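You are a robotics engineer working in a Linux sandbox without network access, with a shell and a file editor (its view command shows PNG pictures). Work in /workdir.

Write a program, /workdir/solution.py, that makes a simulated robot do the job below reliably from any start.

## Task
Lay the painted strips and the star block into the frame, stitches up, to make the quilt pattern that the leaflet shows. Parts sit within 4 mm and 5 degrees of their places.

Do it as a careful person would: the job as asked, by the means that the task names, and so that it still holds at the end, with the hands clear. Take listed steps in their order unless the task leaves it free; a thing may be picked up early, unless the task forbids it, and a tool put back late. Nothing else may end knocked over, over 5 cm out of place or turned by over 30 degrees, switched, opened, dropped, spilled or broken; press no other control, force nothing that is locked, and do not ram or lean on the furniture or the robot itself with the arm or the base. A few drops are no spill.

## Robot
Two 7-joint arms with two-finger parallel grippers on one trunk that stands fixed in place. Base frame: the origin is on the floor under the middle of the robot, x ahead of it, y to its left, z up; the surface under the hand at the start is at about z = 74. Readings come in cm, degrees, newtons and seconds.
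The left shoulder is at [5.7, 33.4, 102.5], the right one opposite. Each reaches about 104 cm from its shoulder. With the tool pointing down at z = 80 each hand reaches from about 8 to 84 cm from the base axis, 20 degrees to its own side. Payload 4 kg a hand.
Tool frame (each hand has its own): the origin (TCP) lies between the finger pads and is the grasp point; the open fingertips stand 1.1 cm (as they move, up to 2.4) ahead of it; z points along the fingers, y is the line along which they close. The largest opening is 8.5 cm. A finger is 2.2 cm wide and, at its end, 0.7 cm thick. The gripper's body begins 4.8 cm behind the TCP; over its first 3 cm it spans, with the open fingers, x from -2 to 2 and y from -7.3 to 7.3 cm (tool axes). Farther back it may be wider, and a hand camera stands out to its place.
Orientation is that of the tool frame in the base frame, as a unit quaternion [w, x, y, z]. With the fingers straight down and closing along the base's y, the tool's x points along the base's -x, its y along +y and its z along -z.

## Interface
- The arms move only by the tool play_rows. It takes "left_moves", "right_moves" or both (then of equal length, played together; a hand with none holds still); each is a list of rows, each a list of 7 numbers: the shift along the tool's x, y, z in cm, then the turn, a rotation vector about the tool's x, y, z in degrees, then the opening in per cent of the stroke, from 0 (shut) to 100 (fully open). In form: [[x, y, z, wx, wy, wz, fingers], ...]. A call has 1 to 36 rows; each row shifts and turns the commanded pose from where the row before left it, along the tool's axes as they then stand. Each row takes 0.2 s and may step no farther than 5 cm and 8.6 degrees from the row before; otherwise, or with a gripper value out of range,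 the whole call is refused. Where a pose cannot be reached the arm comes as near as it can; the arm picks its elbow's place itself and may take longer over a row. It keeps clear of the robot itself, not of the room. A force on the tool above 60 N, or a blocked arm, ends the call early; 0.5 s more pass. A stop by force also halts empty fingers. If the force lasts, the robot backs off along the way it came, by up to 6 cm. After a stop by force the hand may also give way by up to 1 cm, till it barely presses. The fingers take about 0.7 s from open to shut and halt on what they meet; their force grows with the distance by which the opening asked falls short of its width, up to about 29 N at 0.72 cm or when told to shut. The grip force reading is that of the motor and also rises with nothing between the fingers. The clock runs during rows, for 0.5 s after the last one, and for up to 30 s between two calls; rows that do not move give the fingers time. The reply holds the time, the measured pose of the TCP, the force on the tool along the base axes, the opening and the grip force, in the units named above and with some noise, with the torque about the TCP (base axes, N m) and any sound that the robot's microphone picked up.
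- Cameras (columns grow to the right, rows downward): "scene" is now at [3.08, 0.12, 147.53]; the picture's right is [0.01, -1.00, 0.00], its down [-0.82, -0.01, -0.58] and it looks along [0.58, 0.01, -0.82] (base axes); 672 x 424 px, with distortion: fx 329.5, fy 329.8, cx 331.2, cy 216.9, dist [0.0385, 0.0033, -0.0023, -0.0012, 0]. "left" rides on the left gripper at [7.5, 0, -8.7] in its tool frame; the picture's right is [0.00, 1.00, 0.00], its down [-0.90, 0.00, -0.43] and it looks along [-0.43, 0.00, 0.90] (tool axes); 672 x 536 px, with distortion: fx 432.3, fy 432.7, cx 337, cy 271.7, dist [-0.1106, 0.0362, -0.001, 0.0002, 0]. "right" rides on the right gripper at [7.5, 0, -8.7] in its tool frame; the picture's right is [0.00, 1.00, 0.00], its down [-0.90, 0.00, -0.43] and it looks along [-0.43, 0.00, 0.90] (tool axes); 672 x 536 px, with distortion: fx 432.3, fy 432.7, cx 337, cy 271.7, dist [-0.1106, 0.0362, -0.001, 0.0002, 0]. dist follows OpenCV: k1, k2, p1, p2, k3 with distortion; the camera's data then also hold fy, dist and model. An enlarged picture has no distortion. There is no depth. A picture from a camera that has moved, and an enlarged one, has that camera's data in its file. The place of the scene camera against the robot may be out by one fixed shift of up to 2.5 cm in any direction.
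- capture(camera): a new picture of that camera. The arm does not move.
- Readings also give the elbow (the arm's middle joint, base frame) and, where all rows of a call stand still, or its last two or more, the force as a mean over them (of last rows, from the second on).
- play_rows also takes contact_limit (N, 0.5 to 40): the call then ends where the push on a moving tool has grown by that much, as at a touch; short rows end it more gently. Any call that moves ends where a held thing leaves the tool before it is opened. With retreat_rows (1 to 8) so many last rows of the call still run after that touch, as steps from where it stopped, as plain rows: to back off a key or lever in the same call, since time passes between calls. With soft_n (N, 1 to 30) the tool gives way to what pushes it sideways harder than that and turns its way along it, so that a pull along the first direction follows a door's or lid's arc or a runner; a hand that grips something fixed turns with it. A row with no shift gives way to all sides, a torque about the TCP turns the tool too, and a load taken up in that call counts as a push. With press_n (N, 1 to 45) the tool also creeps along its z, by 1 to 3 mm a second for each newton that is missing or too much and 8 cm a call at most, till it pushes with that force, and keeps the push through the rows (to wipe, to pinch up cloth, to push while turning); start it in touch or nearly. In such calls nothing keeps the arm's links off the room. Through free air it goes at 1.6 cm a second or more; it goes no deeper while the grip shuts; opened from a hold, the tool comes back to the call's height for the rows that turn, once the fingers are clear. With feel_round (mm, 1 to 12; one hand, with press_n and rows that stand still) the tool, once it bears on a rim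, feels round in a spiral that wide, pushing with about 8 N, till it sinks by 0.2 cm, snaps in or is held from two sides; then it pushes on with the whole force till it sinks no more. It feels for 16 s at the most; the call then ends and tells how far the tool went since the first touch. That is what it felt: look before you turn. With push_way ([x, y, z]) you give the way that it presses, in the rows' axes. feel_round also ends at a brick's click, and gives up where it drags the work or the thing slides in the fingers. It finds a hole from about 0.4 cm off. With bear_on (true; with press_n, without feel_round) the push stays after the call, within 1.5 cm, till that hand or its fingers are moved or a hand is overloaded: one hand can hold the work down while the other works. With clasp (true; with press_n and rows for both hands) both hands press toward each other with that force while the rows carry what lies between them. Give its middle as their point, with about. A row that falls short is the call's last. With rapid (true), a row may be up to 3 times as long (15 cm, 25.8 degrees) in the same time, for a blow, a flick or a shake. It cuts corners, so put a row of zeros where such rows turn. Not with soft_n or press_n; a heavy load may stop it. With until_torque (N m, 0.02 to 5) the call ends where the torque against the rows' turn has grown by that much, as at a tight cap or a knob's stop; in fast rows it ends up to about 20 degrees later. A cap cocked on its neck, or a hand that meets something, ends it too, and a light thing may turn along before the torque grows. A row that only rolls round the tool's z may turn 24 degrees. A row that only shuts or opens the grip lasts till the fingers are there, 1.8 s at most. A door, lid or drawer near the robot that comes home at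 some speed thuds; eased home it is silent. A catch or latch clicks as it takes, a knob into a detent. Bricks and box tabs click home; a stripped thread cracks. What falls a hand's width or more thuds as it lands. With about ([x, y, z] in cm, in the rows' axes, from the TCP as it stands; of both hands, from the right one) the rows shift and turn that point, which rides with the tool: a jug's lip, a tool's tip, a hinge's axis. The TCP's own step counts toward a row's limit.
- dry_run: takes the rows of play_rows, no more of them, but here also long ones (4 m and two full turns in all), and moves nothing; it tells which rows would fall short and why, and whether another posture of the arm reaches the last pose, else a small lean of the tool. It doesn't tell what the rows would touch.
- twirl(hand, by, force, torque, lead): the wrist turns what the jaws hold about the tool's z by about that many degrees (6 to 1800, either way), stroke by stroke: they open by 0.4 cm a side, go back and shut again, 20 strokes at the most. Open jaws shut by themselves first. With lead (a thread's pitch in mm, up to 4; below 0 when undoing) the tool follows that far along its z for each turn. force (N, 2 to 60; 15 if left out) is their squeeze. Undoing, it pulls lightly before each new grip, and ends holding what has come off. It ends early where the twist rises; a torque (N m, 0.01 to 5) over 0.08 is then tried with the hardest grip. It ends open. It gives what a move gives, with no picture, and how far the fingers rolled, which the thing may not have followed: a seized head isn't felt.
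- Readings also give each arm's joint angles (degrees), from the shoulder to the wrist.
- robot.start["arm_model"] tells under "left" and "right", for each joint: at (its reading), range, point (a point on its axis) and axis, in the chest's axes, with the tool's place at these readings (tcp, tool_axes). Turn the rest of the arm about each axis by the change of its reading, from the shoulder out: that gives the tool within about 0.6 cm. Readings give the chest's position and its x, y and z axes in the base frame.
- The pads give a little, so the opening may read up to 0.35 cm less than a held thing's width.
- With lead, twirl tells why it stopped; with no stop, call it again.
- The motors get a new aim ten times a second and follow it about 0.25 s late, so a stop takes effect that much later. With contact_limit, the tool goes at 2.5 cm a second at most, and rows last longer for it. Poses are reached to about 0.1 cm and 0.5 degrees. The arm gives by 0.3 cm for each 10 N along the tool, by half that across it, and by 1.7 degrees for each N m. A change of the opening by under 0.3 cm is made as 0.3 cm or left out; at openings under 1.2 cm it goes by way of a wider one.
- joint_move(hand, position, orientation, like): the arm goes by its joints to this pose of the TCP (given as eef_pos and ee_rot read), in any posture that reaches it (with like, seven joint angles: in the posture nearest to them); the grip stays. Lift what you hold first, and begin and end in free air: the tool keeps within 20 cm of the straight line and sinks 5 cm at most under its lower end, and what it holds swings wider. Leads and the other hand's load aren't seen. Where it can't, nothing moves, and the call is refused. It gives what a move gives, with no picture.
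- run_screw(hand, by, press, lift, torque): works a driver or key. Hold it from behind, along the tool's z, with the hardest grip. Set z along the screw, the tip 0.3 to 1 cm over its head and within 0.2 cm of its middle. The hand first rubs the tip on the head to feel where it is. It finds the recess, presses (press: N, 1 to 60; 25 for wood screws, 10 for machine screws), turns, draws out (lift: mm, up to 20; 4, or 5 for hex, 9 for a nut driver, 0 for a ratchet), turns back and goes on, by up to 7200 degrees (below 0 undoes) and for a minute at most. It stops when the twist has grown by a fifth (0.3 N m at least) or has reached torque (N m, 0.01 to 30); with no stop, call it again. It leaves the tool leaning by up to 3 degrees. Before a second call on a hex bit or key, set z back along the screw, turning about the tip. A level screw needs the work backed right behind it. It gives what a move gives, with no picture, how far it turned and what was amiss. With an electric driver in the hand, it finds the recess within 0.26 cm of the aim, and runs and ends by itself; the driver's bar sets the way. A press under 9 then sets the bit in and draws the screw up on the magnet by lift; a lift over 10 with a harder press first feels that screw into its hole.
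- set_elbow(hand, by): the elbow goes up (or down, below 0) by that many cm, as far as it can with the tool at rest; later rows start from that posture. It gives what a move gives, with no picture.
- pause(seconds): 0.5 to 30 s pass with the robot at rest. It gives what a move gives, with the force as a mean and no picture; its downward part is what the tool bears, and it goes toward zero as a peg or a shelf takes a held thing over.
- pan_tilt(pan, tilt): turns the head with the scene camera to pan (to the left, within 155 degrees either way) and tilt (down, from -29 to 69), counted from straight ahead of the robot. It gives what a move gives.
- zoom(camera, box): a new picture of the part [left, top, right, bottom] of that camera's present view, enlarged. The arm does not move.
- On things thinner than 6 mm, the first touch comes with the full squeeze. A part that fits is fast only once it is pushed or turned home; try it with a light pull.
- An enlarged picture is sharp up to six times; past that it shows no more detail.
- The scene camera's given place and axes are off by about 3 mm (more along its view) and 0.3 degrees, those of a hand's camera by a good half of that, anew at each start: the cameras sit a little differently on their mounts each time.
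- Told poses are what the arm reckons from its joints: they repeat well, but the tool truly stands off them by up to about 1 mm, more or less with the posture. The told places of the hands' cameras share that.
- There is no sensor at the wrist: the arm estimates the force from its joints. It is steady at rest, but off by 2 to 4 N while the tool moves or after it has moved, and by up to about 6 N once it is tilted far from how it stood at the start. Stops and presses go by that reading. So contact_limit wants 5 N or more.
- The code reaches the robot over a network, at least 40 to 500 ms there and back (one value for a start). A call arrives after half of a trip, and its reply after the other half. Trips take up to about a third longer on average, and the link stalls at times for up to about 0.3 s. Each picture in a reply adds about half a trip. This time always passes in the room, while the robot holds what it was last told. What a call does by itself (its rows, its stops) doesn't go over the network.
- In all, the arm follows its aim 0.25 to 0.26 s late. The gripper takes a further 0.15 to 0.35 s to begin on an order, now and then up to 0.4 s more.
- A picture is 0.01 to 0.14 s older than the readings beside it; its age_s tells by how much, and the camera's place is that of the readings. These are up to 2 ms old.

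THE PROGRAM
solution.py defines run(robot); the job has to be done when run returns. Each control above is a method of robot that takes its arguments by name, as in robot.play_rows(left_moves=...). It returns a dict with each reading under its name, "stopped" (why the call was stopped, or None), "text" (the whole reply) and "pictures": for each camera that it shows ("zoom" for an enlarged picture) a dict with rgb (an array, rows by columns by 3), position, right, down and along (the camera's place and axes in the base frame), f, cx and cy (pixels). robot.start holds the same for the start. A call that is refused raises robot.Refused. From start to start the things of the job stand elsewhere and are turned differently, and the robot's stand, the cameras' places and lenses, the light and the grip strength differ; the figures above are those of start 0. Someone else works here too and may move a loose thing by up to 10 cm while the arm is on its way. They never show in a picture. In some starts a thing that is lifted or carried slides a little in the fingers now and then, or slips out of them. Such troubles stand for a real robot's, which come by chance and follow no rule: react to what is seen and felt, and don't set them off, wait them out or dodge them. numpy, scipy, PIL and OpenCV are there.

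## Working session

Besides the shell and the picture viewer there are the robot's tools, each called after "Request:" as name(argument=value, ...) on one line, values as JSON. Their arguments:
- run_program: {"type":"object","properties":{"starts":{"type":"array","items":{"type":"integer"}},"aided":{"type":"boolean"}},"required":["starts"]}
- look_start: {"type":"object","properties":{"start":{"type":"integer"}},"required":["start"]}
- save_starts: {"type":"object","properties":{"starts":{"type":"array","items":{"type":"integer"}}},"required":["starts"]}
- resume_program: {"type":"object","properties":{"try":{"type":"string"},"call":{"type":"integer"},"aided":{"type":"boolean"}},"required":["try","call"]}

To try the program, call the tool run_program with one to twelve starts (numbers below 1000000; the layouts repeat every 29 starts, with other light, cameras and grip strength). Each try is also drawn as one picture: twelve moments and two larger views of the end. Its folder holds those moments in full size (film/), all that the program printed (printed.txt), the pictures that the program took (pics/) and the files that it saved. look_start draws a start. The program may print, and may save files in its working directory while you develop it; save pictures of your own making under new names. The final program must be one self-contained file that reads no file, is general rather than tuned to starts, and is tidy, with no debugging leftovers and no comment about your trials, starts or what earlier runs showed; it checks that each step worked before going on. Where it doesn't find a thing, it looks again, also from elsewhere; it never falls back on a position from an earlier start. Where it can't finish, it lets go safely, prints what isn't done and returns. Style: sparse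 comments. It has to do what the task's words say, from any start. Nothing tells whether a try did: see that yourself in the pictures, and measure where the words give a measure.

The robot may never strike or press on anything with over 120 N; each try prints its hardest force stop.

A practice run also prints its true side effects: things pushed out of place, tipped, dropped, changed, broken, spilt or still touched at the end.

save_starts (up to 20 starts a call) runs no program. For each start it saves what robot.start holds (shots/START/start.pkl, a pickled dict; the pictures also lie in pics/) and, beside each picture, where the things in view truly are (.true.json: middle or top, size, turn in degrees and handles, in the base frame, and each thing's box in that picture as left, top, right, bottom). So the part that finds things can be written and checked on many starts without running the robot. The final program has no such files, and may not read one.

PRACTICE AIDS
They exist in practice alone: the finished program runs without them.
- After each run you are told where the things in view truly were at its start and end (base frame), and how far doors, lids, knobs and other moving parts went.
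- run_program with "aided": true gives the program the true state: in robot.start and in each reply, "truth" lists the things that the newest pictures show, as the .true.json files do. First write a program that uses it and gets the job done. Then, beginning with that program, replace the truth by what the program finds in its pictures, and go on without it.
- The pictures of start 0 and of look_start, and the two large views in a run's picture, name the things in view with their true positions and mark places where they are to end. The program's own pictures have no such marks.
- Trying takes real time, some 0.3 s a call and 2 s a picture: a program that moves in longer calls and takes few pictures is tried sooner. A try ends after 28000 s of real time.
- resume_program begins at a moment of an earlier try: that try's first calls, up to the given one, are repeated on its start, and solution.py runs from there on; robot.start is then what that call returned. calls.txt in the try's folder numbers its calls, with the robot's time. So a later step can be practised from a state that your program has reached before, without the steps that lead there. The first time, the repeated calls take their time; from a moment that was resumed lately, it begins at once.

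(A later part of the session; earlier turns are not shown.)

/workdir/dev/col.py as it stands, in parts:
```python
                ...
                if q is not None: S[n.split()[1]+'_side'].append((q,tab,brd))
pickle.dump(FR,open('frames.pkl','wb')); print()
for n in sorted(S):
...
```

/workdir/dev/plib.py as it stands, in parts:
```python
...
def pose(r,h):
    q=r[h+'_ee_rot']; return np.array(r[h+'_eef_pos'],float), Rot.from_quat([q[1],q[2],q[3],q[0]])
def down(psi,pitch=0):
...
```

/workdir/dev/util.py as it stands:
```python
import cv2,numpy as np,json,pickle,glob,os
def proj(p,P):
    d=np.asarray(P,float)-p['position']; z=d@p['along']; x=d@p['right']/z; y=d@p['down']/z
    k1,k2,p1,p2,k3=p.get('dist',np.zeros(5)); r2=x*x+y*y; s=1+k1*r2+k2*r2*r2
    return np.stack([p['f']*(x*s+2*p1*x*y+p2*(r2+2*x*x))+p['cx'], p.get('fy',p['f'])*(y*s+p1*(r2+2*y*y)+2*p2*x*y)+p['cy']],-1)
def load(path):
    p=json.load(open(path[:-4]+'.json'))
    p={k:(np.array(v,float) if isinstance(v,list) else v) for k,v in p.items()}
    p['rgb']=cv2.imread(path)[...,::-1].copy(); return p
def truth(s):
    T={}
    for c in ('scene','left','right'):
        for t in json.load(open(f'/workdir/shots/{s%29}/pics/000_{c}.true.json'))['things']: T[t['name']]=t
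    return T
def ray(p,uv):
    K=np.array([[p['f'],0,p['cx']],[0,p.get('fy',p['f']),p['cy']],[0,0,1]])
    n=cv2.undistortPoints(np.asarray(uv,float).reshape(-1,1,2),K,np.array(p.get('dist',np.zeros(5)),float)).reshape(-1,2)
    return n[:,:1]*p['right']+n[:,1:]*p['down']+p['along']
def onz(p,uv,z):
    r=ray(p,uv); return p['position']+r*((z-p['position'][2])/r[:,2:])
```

View /tmp/a.png

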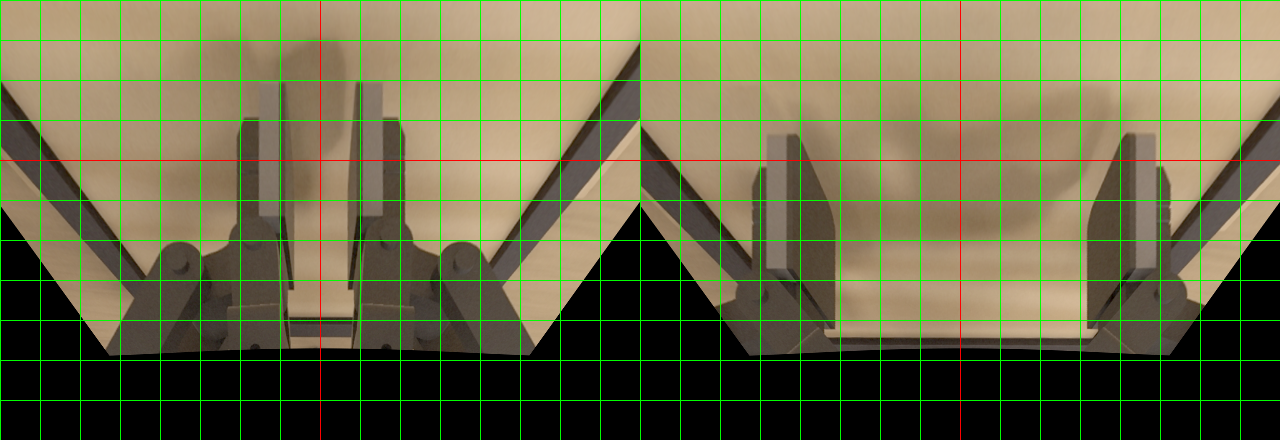

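```bash
mkdir -p /workdir/src; cd /workdir/src; cat > a_geometry.py <<'E'
"""Lays the wooden quilt block into its frame. Lengths are in cm, angles in degrees, poses are 4 x 4 matrices."""
import itertools

import cv2
import numpy as np
from scipy.spatial.transform import Rotation

UP = np.array([0.0, 0.0, 1.0])
HANDS = ("left", "right")
SIDE = {"left": 1, "right": -1}

CELL = 1.8
PLAY = 0.04
FRAME_INNER, FRAME_OUTER, FRAME_PANEL, FRAME_RIM, FRAME_BASE = 9.1, 10.25, 8.96, 0.5, 0.9
TABLE_GUESS = 74.0

# Paints as log(red / green), log(blue / green) against neutral grey, with the spread of each.
PAINT = {
    "blue": (-0.15, 0.50, 0.12, 0.16), "yellow": (0.25, -1.40, 0.09, 0.38), "green": (-0.62, -0.36, 0.20, 0.13),
    "cream": (0.06, -0.25, 0.04, 0.06), "teal": (-0.84, 0.02, 0.25, 0.13), "orange": (0.62, -1.20, 0.11, 0.33),
    "brown": (0.56, -0.38, 0.13, 0.16), "white": (0.00, -0.04, 0.06, 0.06), "red": (1.20, -0.35, 0.25, 0.25),
}
BRIGHTNESS = {"brown": (-1.6, 0.15), "cream": (-0.25, 1.0), "white": (-0.2, 1.0)}
PALE = ("cream", "white")
WOOD = (0.17, -0.32, 0.07, 0.09)


class Trouble(Exception):
    """A step did not work out."""


def unit(v):
    return v / np.linalg.norm(v, axis=-1, keepdims=True)


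def wrap(angle, period=360.0):
    return (angle + period / 2) % period - period / 2


def rigid(position=(0, 0, 0), rotation=None):
    pose = np.eye(4)
    pose[:3, 3] = position
    if rotation is not None:
        pose[:3, :3] = rotation
    return pose


def spin(x=0.0, y=0.0, z=0.0):
    return rigid(rotation=Rotation.from_rotvec([x, y, z], degrees=True).as_matrix())


def inverse(pose):
    return rigid(-pose[:3, :3].T @ pose[:3, 3], pose[:3, :3].T)


def carry(pose, points):
    return np.asarray(points, float) @ pose[:3, :3].T + pose[:3, 3]


def shifted(pose, by):
    return rigid(by) @ pose


def twist(start, end):
    """Shift and rotation vector from one pose to another, in the axes of the first."""
    step = inverse(start) @ end
    return np.r_[step[:3, 3], Rotation.from_matrix(step[:3, :3]).as_rotvec(degrees=True)]


def stepped(pose, step):
    return pose @ rigid(step[:3]) @ spin(*step[3:])


def heading(vector):
    return np.degrees(np.arctan2(vector[1], vector[0]))


class Box:
    def __init__(self, size, pose=None):
        self.half = np.array(size, float) / 2
        self.pose = pose

    def corners(self):
        return carry(self.pose, np.array(list(itertools.product((-1, 1), repeat=3))) * self.half)

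    def skin(self, spacing):
        axes = [np.linspace(-h, h, int(np.ceil(2 * h / spacing)) + 1) for h in self.half]
        grid = np.stack(np.meshgrid(*axes), -1).reshape(-1, 3)
        return carry(self.pose, grid[(np.abs(grid) > self.half - 1e-6).any(1)])

    def distance(self, points):
        over = np.abs(carry(inverse(self.pose), points)) - self.half
        return np.linalg.norm(np.maximum(over, 0), axis=-1) + np.minimum(over.max(-1), 0)

    def hides(self, eye, points, margin=0.0):
        local = inverse(self.pose)
        origin = carry(local, eye)
        way = carry(local, points) - origin + 1e-9
        a, b = (-self.half - margin - origin) / way, (self.half + margin - origin) / way
        enter, leave = np.minimum(a, b).max(-1), np.maximum(a, b).min(-1)
        return (enter < leave) & (leave > 0) & (enter < 1)


class Part(Box):
    """A strip or the block: x runs along it and z leaves its stitched face."""

    def __init__(self, name, paint, cells, height):
        spans = (cells[1] - cells[0], cells[3] - cells[2])
        super().__init__((max(spans) * CELL - PLAY, min(spans) * CELL - PLAY, height))
        self.name, self.paint, self.cells = name, paint, cells
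        self.marked = False

    def at(self, pose):
        return Box(2 * self.half, pose)


def log_cabin():
    """The parts in the leaflet's order, with their cells as (left, right, bottom, top) on its 10 x 10 grid."""
    parts = []
    for ring, (dark, light) in enumerate((("blue", "yellow"), ("green", "cream"), ("teal", "orange"), ("brown", "white"))):
        lo, hi, height = ring, 10 - ring, 1.3 + 0.7 * ring
        parts += [Part(f"long {dark} strip", dark, (lo, hi, lo, lo + 1), height),
                  Part(f"short {dark} strip", dark, (lo, lo + 1, lo + 1, hi), height),
                  Part(f"long {light} strip", light, (lo + 1, hi, hi - 1, hi), height),
                  Part(f"short {light} strip", light, (hi - 1, hi, lo + 1, hi - 1), height)]
    return parts + [Part("star block", "red", (4, 6, 4, 6), 4.1)]


def fingertip(gap):
    """How far the fingertips stand ahead of the TCP at this opening."""
    return 2.41 - 0.94 * (5.701 - np.sqrt(5.715 ** 2 - (gap / 2 - 0.5) ** 2))


def finger_boxes(gap):
    tip, boxes = fingertip(gap), []
    for side in (-1, 1):
        for width, inner, outer, front, back in ((2.2, 0, 0.7, 0, 3.8), (1.5, 0.6, 1.35, 0.85, 3.8), (2.8, 0, 1.6, 3.5, 4.6),
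                                                 (2.8, 0, 3.3, 4.1, 5.4), (3.9, 0, 4.3, 5.2, 7.2)):
            middle = (0, side * (gap + inner + outer) / 2, tip - (front + back) / 2)
            boxes.append(Box((width, outer - inner, back - front), rigid(middle)))
    return boxes
E
cat > b_vision.py <<'E'


def lookup(image, uv):
    flat = uv.reshape(-1, 2).astype(np.float32)
    count = len(flat)
    padded = np.resize(flat, (count // 1024 + 1, 1024, 2))
    values = cv2.remap(image, padded, None, cv2.INTER_LINEAR, borderMode=cv2.BORDER_REPLICATE)
    return values.reshape(-1, *image.shape[2:])[:count].reshape(*uv.shape[:-1], *image.shape[2:])


def chroma(rgb):
    log = np.log(rgb + 8.0)
    return np.stack([log[..., 0] - log[..., 1], log[..., 2] - log[..., 1], log.max(-1)], -1)


def colour_cast(picture):
    """The tint of the largest near-neutral bright area, which is the table top."""
    tint = chroma(cv2.blur(picture["rgb"].astype(np.float32), (5, 5)))[::3, ::3].reshape(-1, 3)
    tint = tint[tint[:, 2] > np.median(tint[:, 2]) - 0.1]
    centre = np.array([0.05, -0.04])
    for radius in (0.18, 0.1, 0.05, 0.03):
        near = np.linalg.norm(tint[:, :2] - centre, axis=1) < radius
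        if near.any():
            centre = np.median(tint[near, :2], axis=0)
    return centre


def resembles(tint, colour):
    a, b, spread_a, spread_b = colour
    far = ((tint[..., 0] - a) / spread_a) ** 2 + ((tint[..., 1] - b) / spread_b) ** 2
    return (1 / (1 + (far / 3) ** 3)).astype(np.float32)


class View:
    """A picture with its camera. `mount` corrects the told camera pose; `tool` and `gap` place the fingers in it."""

    def __init__(self, picture, cast, mount, tool=None, gap=None):
        self.told = rigid(picture["position"], Rotation.from_matrix(
            np.stack([picture["right"], picture["down"], picture["along"]], 1)).as_matrix())
        self.pose, self.tool = self.told @ mount, tool
        self.focal = np.array([picture["f"], picture.get("fy", picture["f"])])
        self.centre = np.array([picture["cx"], picture["cy"]])
        self.lens = np.array(picture.get("dist", np.zeros(5)), float)
        self.rgb = picture["rgb"].astype(np.float32)
        self.smooth = cv2.GaussianBlur(self.rgb, (0, 0), 0.7)
        self.tint = chroma(self.smooth) - np.r_[cast, 0].astype(np.float32)
        self.free = np.zeros(self.rgb.shape[:2], np.float32)
        self.free[2:-2, 2:-2] = 1
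        self.paints = {}
        if tool is not None:
            for box in finger_boxes(gap):
                self.blank(self.free, Box(2 * box.half + (0.2, 0.08, 0.1), tool @ box.pose))
        self.tint[..., 2] -= np.percentile(self.tint[..., 2][self.free > 0], 60)

    @property
    def eye(self):
        return self.pose[:3, 3]

    def project(self, points):
        local = carry(inverse(self.pose), points)
        depth = np.maximum(local[..., 2], 0.05)
        x, y = local[..., 0] / depth, local[..., 1] / depth
        k1, k2, p1, p2, _ = self.lens
        r2 = np.minimum(x * x + y * y, 2.5)
        scale = 1 + k1 * r2 + k2 * r2 * r2
        bent = np.stack([x * scale + 2 * p1 * x * y + p2 * (r2 + 2 * x * x),
                         y * scale + 2 * p2 * x * y + p1 * (r2 + 2 * y * y)], -1)
        return np.clip(bent * self.focal + self.centre, -5000, 5000)

    def rays(self, uv):
        matrix = np.array([[self.focal[0], 0, self.centre[0]], [0, self.focal[1], self.centre[1]], [0, 0, 1]])
        flat = cv2.undistortPoints(np.asarray(uv, float).reshape(-1, 1, 2), matrix, self.lens).reshape(-1, 2)
        return unit(np.c_[flat, np.ones(len(flat))] @ self.pose[:3, :3].T)

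    def blank(self, image, box):
        outline = cv2.convexHull(self.project(box.skin(2.0)).round().astype(np.int32))
        cv2.fillConvexPoly(image, outline, 0)

    def shows(self, points):
        return lookup(self.free, self.project(points)) > 0.99

    def paint(self, name):
        """How much each pixel looks like this paint, 0 to 1."""
        if name not in self.paints:
            light = self.tint[..., 2]
            low, high = BRIGHTNESS.get(name, (-3.0, 3.0))
            like = resembles(self.tint, PAINT[name]) * np.clip(np.minimum(light - low, high - light) / 0.15 + 0.5, 0, 1)
            if name == "white":
                small = cv2.resize(light, None, fx=0.125, fy=0.125, interpolation=cv2.INTER_AREA)
                around = cv2.medianBlur(np.clip(small * 100 + 150, 0, 255).astype(np.uint8), 21)
                around = cv2.resize((around.astype(np.float32) - 150) / 100, light.shape[::-1])
                like *= np.clip((light - around - 0.03) / 0.1, 0, 1)
            self.paints[name] = like.astype(np.float32)
        return self.paints[name]


class Edges:
    """Sample points on the edges of a box, each with the normals of the two faces that meet there."""

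    def __init__(self, half, spacing, most):
        rows = []
        for k in range(3):
            i, j = (k + 1) % 3, (k + 2) % 3
            count = int(np.clip(round(2 * half[k] / spacing), 3, most))
            run = 2 * half[k] - 0.3
            for si, sj, step in itertools.product((-1, 1), (-1, 1), range(count)):
                one, two, along = si * np.eye(3)[i], sj * np.eye(3)[j], np.eye(3)[k]
                point = one * half[i] + two * half[j] + along * run * ((step + 0.5) / count - 0.5)
                rows.append(np.r_[point, one, two, along * run / count, np.sqrt(2 * half[k]) / count])
        rows = np.array(rows)
        self.point, self.one, self.two, self.run, self.weight = rows[:, :3], rows[:, 3:6], rows[:, 6:9], rows[:, 9:12], rows[:, 12]

    def seen_from(self, eye):
        """How squarely each of the two faces is seen, and the direction across the edge from the first to the second."""
        sight = eye[..., None, :] - self.point
        one, two = (sight * self.one).sum(-1), (sight * self.two).sum(-1)
        norm = np.hypot(one, two)
        one, two = one / norm, two / norm
        return one, two, one[..., None] * self.two - two[..., None] * self.one


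def agreement(part, edges, views, rotations, positions, blur):
    """For many poses at once: how well the outline and the paint of the part agree with the views, 0 to 1."""
    total, weight = np.zeros(len(positions)), np.full(len(positions), 1.0)
    for view in views:
        one, two, across = edges.seen_from(np.einsum("nji,nj->ni", rotations, view.eye - positions))
        reach = max(blur, 1.6 * np.linalg.norm(view.eye - positions[0]) / view.focal[0])
        local = edges.point + np.stack([-across, across]) * reach
        uv = view.project(local @ rotations.transpose(0, 2, 1) + positions[:, None])
        colour, like = lookup(view.smooth, uv), lookup(view.paint(part.paint), uv)
        contrast = np.linalg.norm(colour[0] - colour[1], axis=-1) / (colour.mean((0, 3)) + 25)
        first, second = one > 0, two > 0
        counted = (first | second) * (lookup(view.free, uv).min(0) > 0.99) * edges.weight
        if part.paint in PALE:
            first, second = first & (rotations[:, 2] @ edges.one.T > 0.6), second & (rotations[:, 2] @ edges.two.T > 0.6)
        painted = np.where(first & second, like.mean(0), (like[0] - like[1]) * (1.0 * first - second))
        sharp = np.minimum(contrast / 0.3, 1)
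        total += (counted * np.where(first | second, 0.6 * painted + 0.4 * sharp, 0.8 * sharp)).sum(1)
        weight += counted.sum(1)
    return total / weight


def search_pose(part, views, pose, spread, rng, rounds=6):
    """Random search round a pose; spread is (sideways, up, yaw, pitch)."""
    edges = Edges(part.half, 1.5, 6)
    level = unit(np.cross(UP, pose[:3, np.abs(pose[2, :2]).argmin()]))
    first = np.array([spread[0], *spread], float)
    mean, scale = np.zeros(5), first
    for blur in np.geomspace(0.45, 0.1, rounds):
        tries = mean + rng.standard_normal((110, 5)) * scale
        tries[0] = mean
        turns = Rotation.from_rotvec(tries[:, 3:4] * UP, degrees=True) * Rotation.from_rotvec(tries[:, 4:] * level, degrees=True)
        rotations, positions = turns.as_matrix() @ pose[:3, :3], pose[:3, 3] + tries[:, :3]
        score = agreement(part, edges, views, rotations, positions, blur) - 0.004 * ((tries / first)[:, [2, 4]] ** 2).sum(1)
        best = np.argsort(-score)[:10]
        mean, scale = tries[best[:5]].mean(0), 0.75 * tries[best].std(0) + 0.25 * scale
    return rigid(positions[best[0]], rotations[best[0]])


def trace(view, points, runs, across, reach, hidden=(), ridge=False):
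    """Finds the edge (or line of stitches) near each short piece of line. Returns its offset, a weight and what is in view."""
    pixel = np.linalg.norm(points - view.eye, axis=1) / view.focal[0]
    span = max(reach, 2 * pixel.mean())
    flank = 0.2 if ridge else pixel.mean()
    steps = np.arange(-span - 2 * flank, span + 2 * flank, pixel.mean() / 2)
    lines = points[:, None] + runs[:, None] * np.linspace(-0.45, 0.45, 7)[:, None]
    uv = view.project(lines[:, :, None] + across[:, None, None] * steps[:, None])
    seen = (lookup(view.free, view.project(lines)) > 0.99).all(1)
    for box in hidden:
        seen &= ~box.hides(view.eye, lines[:, ::3], 0.03).any(1)
    profile = lookup(view.smooth if pixel.mean() < 0.03 else view.rgb, uv).mean(1)
    usable = lookup(view.free, uv[:, 3]) > 0.99
    k = int(round(2 * flank / pixel.mean()))
    before, after = np.roll(profile, k, 1), np.roll(profile, -k, 1)
    if ridge:
        response = np.linalg.norm(profile - (before + after) / 2, axis=2) - 0.5 * np.linalg.norm(before - after, axis=2)
        response = cv2.GaussianBlur(response, (0, 0), max(0.1 / pixel.mean(), 1), sigmaY=0.01)
    else:
        response = np.linalg.norm(before - after, axis=2)
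    strength = response / (profile.mean(2).mean(1, keepdims=True) + 25)
    peak = (response >= np.roll(response, 1, 1)) & (response >= np.roll(response, -1, 1)) & (np.abs(steps) <= span) & usable
    best = (peak * np.sqrt(np.clip(strength, 0, 0.6)) * np.exp(-0.7 * (steps / span) ** 2)).argmax(1)
    rows, near = np.arange(len(best))[:, None], np.clip(best[:, None] + np.arange(-3, 4), 0, len(steps) - 1)
    mass = np.maximum(response[rows, near] - 0.6 * response[rows, best[:, None]], 0) + 1e-9
    clear = np.clip((strength[rows[:, 0], best] - 0.05) / 0.15, 0, 1) * peak[rows[:, 0], best]
    return (mass * steps[near]).sum(1) / mass.sum(1), clear * seen / pixel, seen


def outline_lines(part, stitched=True, top_only=False):
    """Returns a function that lists the lines of the part that an eye, in the part's axes, can see."""
    edges = Edges(part.half, 0.6, 14)
    length = 2 * part.half[0] - 0.2
    count = int(length / 0.9) if part.paint != "red" and stitched else 0
    seam = np.array([(length * ((i + 0.5) / count - 0.5), 0, part.half[2]) for i in range(count)]).reshape(-1, 3)

    def lines(eye):
        one, two, across = edges.seen_from(eye)
        depth = np.abs(np.stack([edges.two, edges.one]) @ part.half) * 2
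        narrow = np.stack([one, two]) * depth < 0.12
        keep = ((one > 0) | (two > 0)) & ~((one > 0) & (two > 0) & narrow.any(0))
        if top_only:
            keep &= edges.point[:, 2] > part.half[2] - 1e-6
        rounding = 0.05 * (np.abs(one) + np.abs(two) - 1) * ((one > 0) * 1.0 - (two > 0))
        found = [((edges.point - across * rounding[:, None])[keep], edges.run[keep], across[keep], False)]
        if count and unit(eye - seam[count // 2])[2] > 0.35:
            runs = np.tile([length / count, 0, 0], (count, 1))
            found.append((seam, runs, unit(np.cross(eye - seam, runs)), True))
        return found
    return lines


def frame_lines(inner):
    """Lines of the frame, whose origin is the middle of its floor; inner ones only where the wall is bare."""
    def lines(eye):
        points, runs = [], []
        for k in range(4):
            out, along = spin(z=90 * k)[:3, :2].T
            rims = [(FRAME_OUTER, FRAME_RIM)] if eye @ out < FRAME_OUTER - 0.3 else []
            if inner and eye @ out < FRAME_INNER - 2:
                rims.append((FRAME_PANEL, 0))
            elif inner and eye @ out > FRAME_INNER + 1:
                rims.append((FRAME_INNER, FRAME_RIM))
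            for half, z in rims:
                points += [out * half + along * t + UP * z for t in np.linspace(0.8 - half, half - 0.8, 16)]
                runs += [along] * 16
        points, runs = np.array(points), np.array(runs)
        return [(points, runs, unit(np.cross(eye - points, runs)), False)]
    return lines


def constraints(view, lines, pose, reach, hidden=()):
    """Rows that tie a step of the pose to where its lines are found, the offsets, their weights and the count in view."""
    rotation, found, in_view = pose[:3, :3], [], 0
    for points, runs, across, ridge in lines(carry(inverse(pose), view.eye)):
        offset, weight, seen = trace(view, carry(pose, points), runs @ rotation.T, across @ rotation.T, reach, hidden, ridge)
        rows = np.c_[across, np.radians(np.cross(points, across)), offset, weight * (2 if ridge else 1)]
        found.append(rows[weight > 0])
        in_view += seen.sum()
    found = np.vstack(found)
    return found[:, :6], found[:, 6], found[:, 7], in_view


def solve(rows, offset, weight, prior, spread, reach):
    """Robust least squares for a step that is drawn toward `prior` by its spread."""
    step, stiff = np.zeros(rows.shape[1]), 1 / np.asarray(spread, float) ** 2
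    for width in np.geomspace(max(reach, 0.04), max(reach / 4, 0.03), 5):
        trust = weight ** 2 / (1 + ((offset - rows @ step) / width) ** 2) ** 2
        step = np.linalg.solve((rows.T * trust) @ rows + np.diag(stiff), (rows.T * trust) @ offset + stiff * prior)
    return step


def fit_pose(views, lines, pose, spread, reaches=(0.3, 0.15, 0.08), hidden=(), prior=None):
    """Fits a pose to the lines in the views. Returns it with the share of the lines that lie where they should."""
    prior = pose if prior is None else prior
    for reach in reaches:
        rows, offset, weight, counts = zip(*(constraints(view, lines, pose, reach, hidden) for view in views))
        rows, offset, weight = np.vstack(rows), np.concatenate(offset), np.concatenate(weight)
        step = solve(rows, offset, weight, twist(pose, prior), spread, reach)
        pose = stepped(pose, step)
    pixel = np.mean([np.linalg.norm(view.eye - pose[:3, 3]) / view.focal[0] for view in views])
    good = (np.abs(offset - rows @ step) < 0.03 + pixel) & (weight * pixel > 0.2)
    return pose, good.sum() / (sum(counts) + 3)


def mark_strength(part, views, pose, normal, hidden=()):
    """How clearly the face with this normal shows stitches or the star; None if no view sees it."""
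    axis, strengths = np.abs(normal).argmax(), []
    across = np.eye(3)[1 if axis != 1 else 2]
    for view in views:
        middle = normal * part.half
        if unit(carry(inverse(pose), view.eye) - middle) @ normal < 0.22:
            continue
        if part.paint == "red":
            along = np.cross(normal, across)
            points = carry(pose, [middle + a * along + b * across for a in (-0.3, 0, 0.3) for b in (-0.3, 0, 0.3)])
            value = 1.0 * (lookup(view.tint, view.project(points))[:, 0] < 0.6)
        else:
            along = np.arange(0.25 - part.half[0], part.half[0] - 0.25, 0.06)[:, None] * np.eye(3)[0]
            points = carry(pose, middle + along)
            sideways = np.linspace(-0.42, 0.42, 15)[:, None] * (pose[:3, :3] @ across)
            light = lookup(view.tint, view.project(points[:, None] + sideways))[..., 2]
            light -= np.median(light[:, [0, 1, 2, -3, -2, -1]], axis=1, keepdims=True)
            dashes = light[:, 3:-3] * (-1 if part.paint in PALE + ("yellow", "orange") else 1)
            value = np.clip((dashes.max(1) - 0.07) / 0.08, 0, 1)
            value = 2.5 * np.abs(value - value[np.arange(len(value)) - 7])
        seen = view.shows(points)
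        for box in hidden:
            seen &= ~box.hides(view.eye, points)
        if seen.mean() > 0.25:
            strengths.append(min(value[seen].mean(), 1.0))
    return max(strengths, default=None)


def plan_map(view, image, z, area, cell):
    """The image as seen from straight above, on the level z; rows run along x and columns along y."""
    x, y = np.meshgrid(np.arange(area[0], area[1], cell), np.arange(area[2], area[3], cell), indexing="ij")
    points = np.dstack([x, y, np.full_like(x, z)])
    return lookup(image, view.project(points)), points


def seeds(part, views, z, area, known, count):
    """Places and headings where the views show a patch of the part's paint and size."""
    cell, total, weight = 0.3, 0, 0.01
    for view in views:
        free = view.free.copy()
        for box in known:
            view.blank(free, box)
        layers, points = plan_map(view, np.dstack([view.paint(part.paint) * free, free]), z, area, cell)
        total, weight = total + layers[..., 0], weight + layers[..., 1]
    like = (total / weight).astype(np.float32)
    reach = int(part.half[0] / cell) + 7
    x, y = np.mgrid[-reach:reach + 1, -reach:reach + 1] * cell
    yaws, scores = np.arange(0, 180, 7.5 if part.half[0] > 4 else 15), []
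    for yaw in np.radians(yaws):
        over = np.maximum(np.abs(x * np.cos(yaw) + y * np.sin(yaw)) - part.half[0],
                          np.abs(y * np.cos(yaw) - x * np.sin(yaw)) - part.half[1])
        inside, ring = over < 0, (over > 0.7) & (over < 1.6)
        scores.append(cv2.filter2D(like, -1, (inside / inside.sum() - 0.9 * ring / ring.sum()).astype(np.float32),
                                   borderType=cv2.BORDER_CONSTANT))
    best, turn, found = np.max(scores, 0), np.argmax(scores, 0), []
    least = max(0.12, 0.4 * best.max())
    while len(found) < count and best.max() > least:
        spot = np.unravel_index(best.argmax(), best.shape)
        found.append(rigid(points[spot]) @ spin(z=yaws[turn[spot]]))
        best[part.at(found[-1]).distance(points) < 1.0 + 0.15 * part.half[0]] = 0
    return found
E
cd ../dev; cat > build.sh <<'E'
#!/bin/bash
cd /workdir; cat src/[a-z]_*.py > dev/core.py
E
chmod +x build.sh; ./build.sh
cat > t_cast.py <<'E'
from util import *
import core as C
for s in range(0,29,2):
    d=pickle.load(open(f'../shots/{s}/start.pkl','rb'))
    print(s,[C.colour_cast(d['pictures'][c]).round(2).tolist() for c in('scene','left','right')])
p=load('../runs/005_start0/pics/033_right.png'); v=C.View(p,C.colour_cast(load('../runs/005_start0/pics/000_right.png')),np.eye(4))
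for P in ([72.3,-21.6+1.4,79],[72.3,-21.6,79],[70.6,-21.6,77]): print(C.lookup(v.tint,v.project(np.array([P]))))
E
python3 t_cast.py | cut -c1-200 | sed 's/\(\.[0-9][0-9]\)[0-9]*/\1/g'
```

```text
0 [[0.03, -0.03], [0.03, -0.03], [0.10, -0.07]]
2 [[0.07, -0.02], [0.07, -0.05], [0.07, -0.03]]
4 [[0.02, -0.0], [0.00, 0.00], [0.0, 0.00]]
6 [[0.05, -0.05], [0.05, -0.05], [0.07, -0.05]]
8 [[0.10, -0.07], [0.05, -0.03], [0.07, -0.05]]
10 [[0.0, 0.0], [0.01, -0.01], [0.00, -0.01]]
12 [[0.07, -0.10], [0.10, -0.10], [0.09, -0.11]]
14 [[0.03, -0.00], [0.03, -0.0], [0.00, 0.01]]
16 [[0.03, -0.05], [0.05, -0.09], [0.05, -0.05]]
18 [[-0.01, 0.00], [-0.0, 0.00], [0.00, -0.0]]
20 [[0.02, -0.01], [0.03, -0.02], [0.05, -0.03]]
22 [[0.05, -0.02], [0.05, -0.02], [0.02, -0.02]]
24 [[0.00, -0.02], [-0.00, -0.00], [0.05, -0.02]]
26 [[0.05, -0.09], [0.07, -0.07], [0.11, -0.10]]
28 [[0.02, -0.01], [0.05, -0.02], [0.05, -0.05]]
[[ 1.23  -0.34   -0.14]]
[[ 0.27 -1.47   0.00 ]]
[[ 1.34  -0.53  -0.23]]
```

```bash
cd /workdir/src; cat > c_locate.py <<'E'


def lying(part, pose, level):
    """The pose raised or lowered till the part's lowest corner is on this level."""
    return shifted(pose, UP * (level - part.at(pose).corners()[:, 2].min()))


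def fit_spread(pose, sideways, up, yaw, tilt):
    """The spread of a step in the part's own axes, from one given for the room's."""
    upright = np.abs(pose[2, :3]) > 0.7
    return np.r_[np.where(upright, up, sideways), np.where(upright, yaw, tilt)]


def judge(part, views, pose, hidden=()):
    """Polishes a pose and turns its z toward the mark. Returns (score, pose, whether the mark was seen)."""
    pose, support = fit_pose(views, outline_lines(part, stitched=False), pose, fit_spread(pose, 0.5, 0.25, 5, 3), hidden=hidden)
    marks = [mark_strength(part, views, pose, sign * UP, hidden) for sign in (1, -1)]
    back = [0.2 if mark is None else mark for mark in marks]
    if back[1] > back[0]:
        pose = pose @ spin(x=180)
    if marks == [None, None] and pose[2, 2] < 0:
        pose = pose @ spin(x=180)
    score = agreement(part, Edges(part.half, 0.8, 12), views, pose[None, :3, :3], pose[None, :3, 3], 0.1)[0]
    return 0.6 * score + 0.4 * support + 0.15 * (max(back) - 0.5), pose, max(back) > 0.4


def identify(part, views, seed, level, rng, hidden=()):
    """The best of the ways in which the part can lie near the seed."""
    shapes = [np.eye(4), spin(x=90)] + ([spin(y=90)] if part.half[0] < 3 else [])
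    spread = (0.7, 0.3, np.clip(40 / part.half[0], 6, 25), 4)
    results = []
    for shape in shapes:
        pose = search_pose(part, views, lying(part, seed @ shape, level), spread, rng)
        results.append(judge(part, views, pose, hidden))
    return max(results, key=lambda result: result[0])
E
cd ../dev; ./build.sh; cat > t_loc.py <<'E'
from util import *
import core as C, sys, time
from scipy.spatial.transform import Rotation as Rot
FR=pickle.load(open('frames.pkl','rb')); rng=np.random.default_rng(0)
def tool(d,h):
    q=d[h+'_ee_rot']; return C.rigid(d[h+'_eef_pos'],Rot.from_quat([*q[1:],q[0]]).as_matrix())
def draw(im,v,box,col,k=1):
    c=v.project(box.corners())*k+(k-1)/2
    for i in range(8):
        for b in(1,2,4):
            if not i&b: cv2.line(im,tuple((c[i]*16).astype(int)),tuple((c[i|b]*16).astype(int)),col,1,cv2.LINE_AA,4)
if __name__=='__main__':
  E=[];bad=[];t0=time.time()
  for s in eval(sys.argv[1]):
    d=pickle.load(open(f'../shots/{s}/start.pkl','rb')); T=truth(s); fx,fy=FR[s]
    for h in C.HANDS:
        v=C.View(d['pictures'][h],C.colour_cast(d['pictures'][h]),np.eye(4),tool(d,h),8.5)
        for p in C.log_cabin():
            t=T.get(p.name)
            if t is None: continue
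            tp=C.rigid(t['centre'])@C.spin(z=t['yaw']); vis=v.shows(p.at(tp).skin(.7)).mean()
            if vis<.999: continue
            res=[]
            for sd in C.seeds(p,[v],74.9+p.half[2]*(2 if p.paint in C.PALE else 1),(fx-38,fx+26,fy-52,fy+52),[C.Box((40,46,.1),C.rigid((fx+42,fy,75)))],3):
                on=abs(sd[1,3]-fy)<41.7 and -13<sd[0,3]-fx<21
                res.append(C.identify(p,[v],sd,74.9 if on else 74,rng))
            res.sort(key=lambda r:-r[0])
            if not res: print(s,h,p.name,'NONE'); continue
            sc,pose,mk=res[0]; e=pose[:3,3]-t['centre']; ey=C.wrap(C.heading(pose[:3,0])-t['yaw'],180); tilt=np.degrees(np.arccos(pose[2,2]))
            E.append([*e,ey,sc,res[1][0] if len(res)>1 else 0])
            if np.abs(e).max()>.6 or abs(ey)>4 or abs(tilt-t['tilt'])>7 or sc<.65 or (t['tilt']<45 and not mk):
                print(s,h,p.name,'e',e.round(2),'yaw %.1f tilt %.0f/%d'%(ey,tilt,t['tilt']),np.round([r[0] for r in res],2),mk)
                im=cv2.resize(d['pictures'][h]['rgb'][...,::-1],None,fx=2,fy=2,interpolation=cv2.INTER_CUBIC); draw(im,v,p.at(pose),(255,0,255),2)
                c=v.project(np.array(t['centre']))*2; im=cv2.getRectSubPix(im,(300,300),tuple(c)); cv2.putText(im,f'{s} {p.name}',(3,15),0,.5,(0,255,0)); bad.append(im)
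  E=np.array(E); print(len(E),np.percentile(np.abs(E),[2,50,90,98],0).round(2),time.time()-t0)
  bad=bad[:24]
  while len(bad)%6 or not bad: bad.append(np.zeros((300,300,3),'u1'))
  cv2.imwrite('/tmp/a.png',np.vstack([np.hstack(bad[i:i+6]) for i in range(0,len(bad),6)]))
E
python3 t_loc.py "range(0,29)"
```

```text
0 left short yellow strip e [23.26 16.53  0.93] yaw -26.7 tilt 4/90 [0.84 0.84 0.49] True
1 left short teal strip e [ 0.33 -0.23 -0.51] yaw -6.1 tilt 7/0 [0.96] True
2 left long blue strip e [ 0.62  0.05 -0.15] yaw 0.5 tilt 2/0 [0.87] True
2 left long yellow strip e [ 0.58  0.25 -0.11] yaw 0.5 tilt 0/0 [0.86 0.77] False
2 left short teal strip e [ 0.88  0.17 -0.16] yaw -4.0 tilt 4/0 [0.88 0.63 0.43] True
2 right short orange strip e [ 34.73 -25.71   0.91] yaw 75.2 tilt 1/0 [0.86 0.78] False
2 right short brown strip e [-0.41 -0.29 -0.02] yaw 0.1 tilt 175/0 [0.79] False
3 left long cream strip e [ -5.94 -23.79  -0.13] yaw 72.8 tilt 90/0 [0.42 0.38 0.23] True
3 right long green strip e [-0.13  0.06 -0.32] yaw -4.7 tilt 7/8 [0.9  0.88] True
3 right short cream strip e [ 0.16 -0.05 -0.24] yaw -0.6 tilt 9/0 [0.91 0.84 0.47] True
4 right long green strip e [-0.25 -0.34 -0.79] yaw -0.4 tilt 3/5 [0.96 0.83] True
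4 right long orange strip e [-0.62  0.03 -0.1 ] yaw 4.7 tilt 5/0 [0.87 0.66 0.63] True
5 right long green strip e [ 0.34 -0.28 -0.81] yaw -0.7 tilt 3/5 [0.93] True
5 right long orange strip e [ 0.28  0.14 -0.23] yaw -2.8 tilt 177/0 [0.87 0.85 0.69] False
5 right long white strip e [-4.103e+01 -1.580e+00 -2.000e-02] yaw -40.2 tilt 90/0 [0.51 0.33 0.22] True
6 right short green strip e [ 0.24 -0.3  -0.24] yaw 0.2 tilt 180/0 [0.82 0.79] False
6 right short orange strip e [ 0.29 -0.05 -1.1 ] yaw -0.4 tilt 2/9 [0.8  0.62] True
8 left short brown strip e [-1.    0.29  0.52] yaw -81.3 tilt 90/0 [0.84 0.84 0.83] True
8 right long teal strip e [ 6.04 58.77 -0.28] yaw -8.0 tilt 3/0 [0.92 0.9 ] True
8 right long orange strip e [-0.39 -0.12 -0.02] yaw -1.2 tilt 3/0 [0.87 0.64] False
9 left long yellow strip e [ 0.    0.12 -0.16] yaw -1.1 tilt 2/0 [0.86] False
9 right long green strip e [ 0.26 -0.17 -0.66] yaw -3.4 tilt 2/6 [0.9] True
9 right long orange strip e [ 0.37  0.13 -0.31] yaw -0.9 tilt 179/0 [0.86 0.86 0.67] False
10 left long yellow strip e [-0.04  0.11  0.01] yaw -1.0 tilt 178/0 [0.81 0.67] False
10 left short yellow strip e [ 0.18  0.15 -0.28] yaw -0.7 tilt 178/0 [0.84 0.78] False
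10 left short teal strip e [ 0.13  0.02 -0.24] yaw 10.7 tilt 9/0 [0.83 0.34 0.26] True
10 left long brown strip e [ 0.17 -0.04 -0.61] yaw 0.4 tilt 1/0 [0.8  0.74 0.4 ] True
10 right long teal strip e [ 0.22 -0.46 -0.67] yaw -3.8 tilt 5/9 [0.93] True
10 right long white strip e [ -5.32 -31.17  -0.88] yaw -12.9 tilt 90/0 [0.54 0.34 0.03] False
11 right short green strip e [-38.14   5.63  -1.11] yaw -30.5 tilt 4/0 [0.91 0.83 0.35] True
12 left short yellow strip e [25.9  18.94  0.24] yaw -68.2 tilt 4/7 [0.89 0.79 0.53] True
12 right long orange strip e [ 0.03  0.05 -0.16] yaw -2.9 tilt 177/0 [0.86 0.85 0.7 ] False
13 right short green strip e [ 0.44  0.18 -0.98] yaw 1.4 tilt 89/15 [0.71] False
14 right short green strip e [-0.1  -0.21 -0.31] yaw 4.1 tilt 4/0 [0.87 0.86] True
14 right short orange strip e [ 33.79 -24.02   1.01] yaw 60.0 tilt 2/0 [0.87 0.85 0.8 ] True
15 right long teal strip e [17.63 32.35  0.18] yaw 67.2 tilt 1/0 [0.92 0.88] True
17 right long blue strip e [ 34.3  -31.97   0.76] yaw -29.3 tilt 2/0 [0.92 0.87] True
17 right short orange strip e [22.56  4.3   0.73] yaw -43.9 tilt 2/0 [0.87 0.82 0.76] True
18 left long yellow strip e [-20.25 -12.51   0.27] yaw 62.8 tilt 6/0 [0.93 0.91] True
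18 left short brown strip e [ 1.12  0.32 -0.91] yaw -0.4 tilt 2/0 [0.87 0.86 0.75] True
18 right long orange strip e [ 0.55 -0.26 -0.18] yaw 0.3 tilt 179/0 [0.86 0.68] False
18 right short orange strip e [ 0.41 -0.29 -0.68] yaw -1.2 tilt 3/8 [0.79 0.73 0.5 ] True
18 right long white strip e [ 0.45 -0.08 -0.19] yaw 0.7 tilt 2/0 [0.7  0.37 0.25] False
20 right short orange strip e [20.85 -0.86  0.04] yaw 89.9 tilt 2/13 [0.83 0.79] True
22 left long brown strip e [25.32 19.88  0.84] yaw -18.5 tilt 1/0 [0.92 0.79] True
22 right long teal strip e [ 0.19 -0.17 -0.62] yaw -0.2 tilt 176/12 [0.59] False
24 left long yellow strip e [0.25 0.16 0.16] yaw 0.7 tilt 1/0 [0.83 0.81] False
24 right long green strip e [-0.   -0.1  -0.86] yaw -0.8 tilt 5/8 [0.9  0.51] True
24 right long white strip e [-0.68 -0.02  0.1 ] yaw 1.9 tilt 1/0 [0.78 0.43 0.33] True
25 right long teal strip e [ 3.740e+00  3.732e+01 -2.000e-02] yaw -8.9 tilt 1/0 [0.94 0.93] True
26 left long yellow strip e [ 0.33  0.24 -0.09] yaw -1.6 tilt 2/0 [0.85 0.72] False
26 left short white strip e [21.86 46.27  0.07] yaw 29.0 tilt 90/0 [0.41 0.38 0.23] True
26 right long green strip e [ 0.06 -0.28 -0.6 ] yaw 0.5 tilt 6/5 [0.86 0.74] True
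26 right short white strip e [ 31.87 -20.85   0.79] yaw 70.2 tilt 2/0 [0.68 0.36 0.26] True
27 right long green strip e [-0.1  -0.27 -0.69] yaw 0.3 tilt 6/4 [0.94 0.83] True
27 right short cream strip e [ 0.31 -0.12 -0.11] yaw 0.7 tilt 10/0 [0.85] True
27 right short orange strip e [ 0.06 -0.45 -0.79] yaw -0.8 tilt 5/8 [0.89 0.81] True
27 right short white strip e [ 29.26 -16.23   1.  ] yaw -27.7 tilt 90/0 [0.79 0.33 0.04] True
28 right short green strip e [-24.52  -2.41  -0.17] yaw -54.3 tilt 2/0 [0.82 0.79] True
28 right short orange strip e [ 0.01 -0.29 -0.62] yaw 1.3 tilt 3/0 [0.93 0.83 0.8 ] True
333 [[0.000e+00 1.000e-02 0.000e+00 2.000e-02 7.000e-01 0.000e+00]
 [1.500e-01 1.400e-01 1.900e-01 4.900e-01 9.000e-01 5.600e-01]
 [4.500e-01 4.000e-01 4.900e-01 2.900e+00 9.600e-01 8.600e-01]
 [2.711e+01 2.463e+01 9.100e-01 6.437e+01 9.800e-01 9.400e-01]] 59.303455114364624
```

```bash
cd /workdir/src; cat > d_arm.py <<'E'


CAMERA = np.array([7.5, 0.0, -8.7])
SHOULDER = {hand: np.array([6.0, 33.0 * SIDE[hand], 102.5]) for hand in HANDS}
WRIST_BACK, REACH, STROKE = 30.95, (26.0, 73.0), 8.5


def pointing_down(position, yaw, lean=(0.0, 0.0)):
    """A tool pose whose x (the camera's side) has this heading, then leaned by a level rotation vector."""
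    return rigid(position) @ spin(*lean) @ spin(z=yaw) @ spin(x=180)


def wrist(pose):
    return pose[:3, 3] - WRIST_BACK * pose[:3, 2]


def stretch(hand, pose):
    return np.linalg.norm(wrist(pose) - SHOULDER[hand])


def attitude(hand, pose, near=25.0):
    """Lean, heading and wrist roll of a tool pose; the heading is unwrapped so that the roll stays in its range."""
    axis = np.cross(-UP, pose[:3, 2])
    lean = axis / (np.linalg.norm(axis) + 1e-12) * np.degrees(np.arccos(np.clip(-pose[2, 2], -1, 1)))
    outward = heading(wrist(pose) - SHOULDER[hand])
    roll = near + wrap(SIDE[hand] * (outward - heading((spin(*-lean) @ pose)[:3, 0])) - near)
    return lean[:2], outward - SIDE[hand] * roll, roll


def in_reach(hand, pose, spare=0.0):
    return REACH[0] < stretch(hand, pose) < REACH[1] - spare and -135 < attitude(hand, pose)[2] < 180


def leaned_in(hand, pose, pivot):
    """The pose swung about a point, toward the shoulder or away from it, till the arm can hold it."""
    axis = unit(np.cross(UP, SHOULDER[hand] - pivot))
    for angle in sorted(range(-30, 60, 3), key=abs):
        swung = rigid(pivot) @ spin(*axis * angle) @ rigid(-pivot) @ pose
        if REACH[0] + 2 < stretch(hand, swung) < REACH[1] - 1:
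            return swung
    return pose


class Arm:
    def __init__(self, robot, hand):
        self.robot, self.hand = robot, hand
        self.opening = 100.0
        self.read(robot.start)
        picture = robot.start["pictures"][hand]
        self.cast, self.mount = colour_cast(picture), np.eye(4)
        self.tool_in_camera = inverse(View(picture, self.cast, self.mount).told) @ self.pose

    def read(self, reply):
        w, x, y, z = reply[f"{self.hand}_ee_rot"]
        self.pose = rigid(reply[f"{self.hand}_eef_pos"], Rotation.from_quat([x, y, z, w]).as_matrix())
        self.gap = reply[f"{self.hand}_finger_gap"]
        self.force = np.array(reply[f"{self.hand}_wrist_force"])
        self.joints = reply[f"{self.hand}_joint angles"]

    def route(self, goals, speed):
        """Poses, one for each row, that lead through the goals and ease in and out."""
        poses, start = [], self.pose
        lean, yaw, _ = attitude(self.hand, start, self.joints[6] + 15)
        for goal in goals:
            goal_lean, goal_yaw, _ = attitude(self.hand, goal)
            turn = abs(goal_yaw - yaw) + np.linalg.norm(goal_lean - lean)
            count = int(np.ceil(1.25 * max(np.linalg.norm(goal[:3, 3] - start[:3, 3]) / speed, turn / 8.2, 0.1)))
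            for t in np.arange(1, count + 1) / count:
                t -= 0.25 * np.sin(2 * np.pi * t) / (2 * np.pi)
                poses.append(pointing_down(start[:3, 3] + t * (goal[:3, 3] - start[:3, 3]), yaw + t * (goal_yaw - yaw),
                                           lean + t * (goal_lean - lean)))
            start, lean, yaw = goal, goal_lean, goal_yaw
        return poses

    def play(self, steps, **options):
        """Plays the steps at the present opening; returns why they were stopped, if they were."""
        rows = [[*map(float, step), self.opening] for step in steps]
        for first in range(0, len(rows), 36):
            reply = self.robot.play_rows(**{f"{self.hand}_moves": rows[first:first + 36]}, **options)
            self.read(reply)
            if reply["stopped"]:
                return reply["stopped"]
        return None

    def move(self, *goals, speed=4.5, rest=0, gap=None, **options):
        if gap is not None:
            self.opening = float(np.clip(100 * gap / STROKE, 0, 100))
        poses = [self.pose] + self.route(goals, speed)
        return self.play([twist(a, b) for a, b in zip(poses, poses[1:])] + [np.zeros(6)] * rest, **options)

    def go(self, *goals, **options):
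        stopped = self.move(*goals, **options)
        if stopped:
            raise Trouble(f"{self.hand} arm {stopped}")

    def grip(self, gap):
        self.move(gap=gap, rest=3)

    def trim(self, goal, tolerance=0.03, tries=4):
        """Small moves till the measured pose is on the goal."""
        for _ in range(tries):
            error = twist(self.pose, goal)
            if np.abs(error[:2]).max() < tolerance and abs(error[2]) < 2 * tolerance and np.abs(error[3:]).max() < 8 * tolerance:
                break
            self.go(goal, speed=1.0, rest=1)

    def look(self, box=None):
        if box is None:
            picture = self.robot.capture(camera=self.hand)["pictures"][self.hand]
        else:
            picture = self.robot.zoom(camera=self.hand, box=box)["pictures"]["zoom"]
        return self.view(picture)

    def view(self, picture):
        self.pose = View.told_pose(picture) @ self.tool_in_camera
        return View(picture, self.cast, self.mount, self.pose, self.gap)
E
python3 - <<'E'
import re
s=open('b_vision.py').read()
s=s.replace('''        self.told = rigid(picture["position"], Rotation.from_matrix(
            np.stack([picture["right"], picture["down"], picture["along"]], 1)).as_matrix())
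        self.pose, self.tool = self.told @ mount, tool''','''        self.told = told_pose(picture)
        self.pose, self.tool = self.told @ mount, tool''')
s=s.replace('''class View:
''','''def told_pose(picture):
    axes = np.stack([picture["right"], picture["down"], picture["along"]], 1)
    return rigid(picture["position"], Rotation.from_matrix(axes).as_matrix())


class View:
''')
open('b_vision.py','w').write(s)
s=open('d_arm.py').read()
s=s.replace('View(picture, self.cast, self.mount).told','told_pose(picture)').replace('View.told_pose','told_pose')
open('d_arm.py','w').write(s)
E
cd ../dev; ./build.sh; cat > x_probe.py <<'E'

import pickle
def run(robot):
    A={h:Arm(robot,h) for h in HANDS}
    a=A['right']; A['left'].go(pointing_down([36,45,104],200))
    for P in ([52,-2,85],[66,-1,84]):
      goal=pointing_down(P,90)
      a.go(goal,rest=1); print('arr',twist(goal,a.pose).round(2))
      for k in range(3):
        a.go(goal,rest=1); print(' trim',twist(goal,a.pose).round(2))
      p0=a.pose; a.look(); print('cam-tool',twist(p0,a.pose).round(3))
      rng=np.random.default_rng(1)
      for k in range(6):
        goal=shifted(goal,np.r_[rng.normal(size=2)*.15,0])@spin(z=rng.normal()*.4)
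        a.go(goal,rest=1); e=twist(goal,a.pose).round(2)
        a.go(goal,rest=1); print(' small',e,twist(goal,a.pose).round(2))
      for k in range(4):
        goal=shifted(goal,-UP*[2,.5,.5,1][k]); a.go(goal,speed=.5,rest=1); e=twist(goal,a.pose).round(2)
        a.go(goal,rest=1);print(' down',e,twist(goal,a.pose).round(2))
      p0=a.pose; a.look(); print('cam-tool',twist(p0,a.pose).round(3))
    # handover clearance
    a.go(pointing_down([45,-10,95],90))
    l=A['left']
    for off,yl,yr in ((2.5,0,180),(2.0,180,0),(1.5,0,180)):
        sl=1 if yl==0 else -1
        L=pointing_down([43+sl*off,0,84],yl,(-45,0))@rigid((0,0,-2.4)); R=pointing_down([43-sl*off,0,84],yr,(45,0))@rigid((0,0,-2.4))
        print('roll',attitude('left',L)[2],attitude('right',R)[2])
        print(a.move(R@rigid((0,0,-14)),gap=3.0),l.move(L@rigid((0,0,-8)),L,gap=2.0,rest=1)); print('L',twist(L,l.pose).round(2),l.joints)
        print(a.move(R@rigid((0,0,-4)),R@rigid((0,0,-3)),rest=1),a.move(R,speed=.5,rest=1,contact_limit=8)); print('R',twist(R,a.pose).round(2),a.joints,a.force)
        robot.capture(camera='scene'); a.look()
        a.move(R@rigid((0,0,-14))); l.move(L@rigid((0,0,-14)))
E
cat core.py x_probe.py > ../solution.py
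```

```text
(no output)
```

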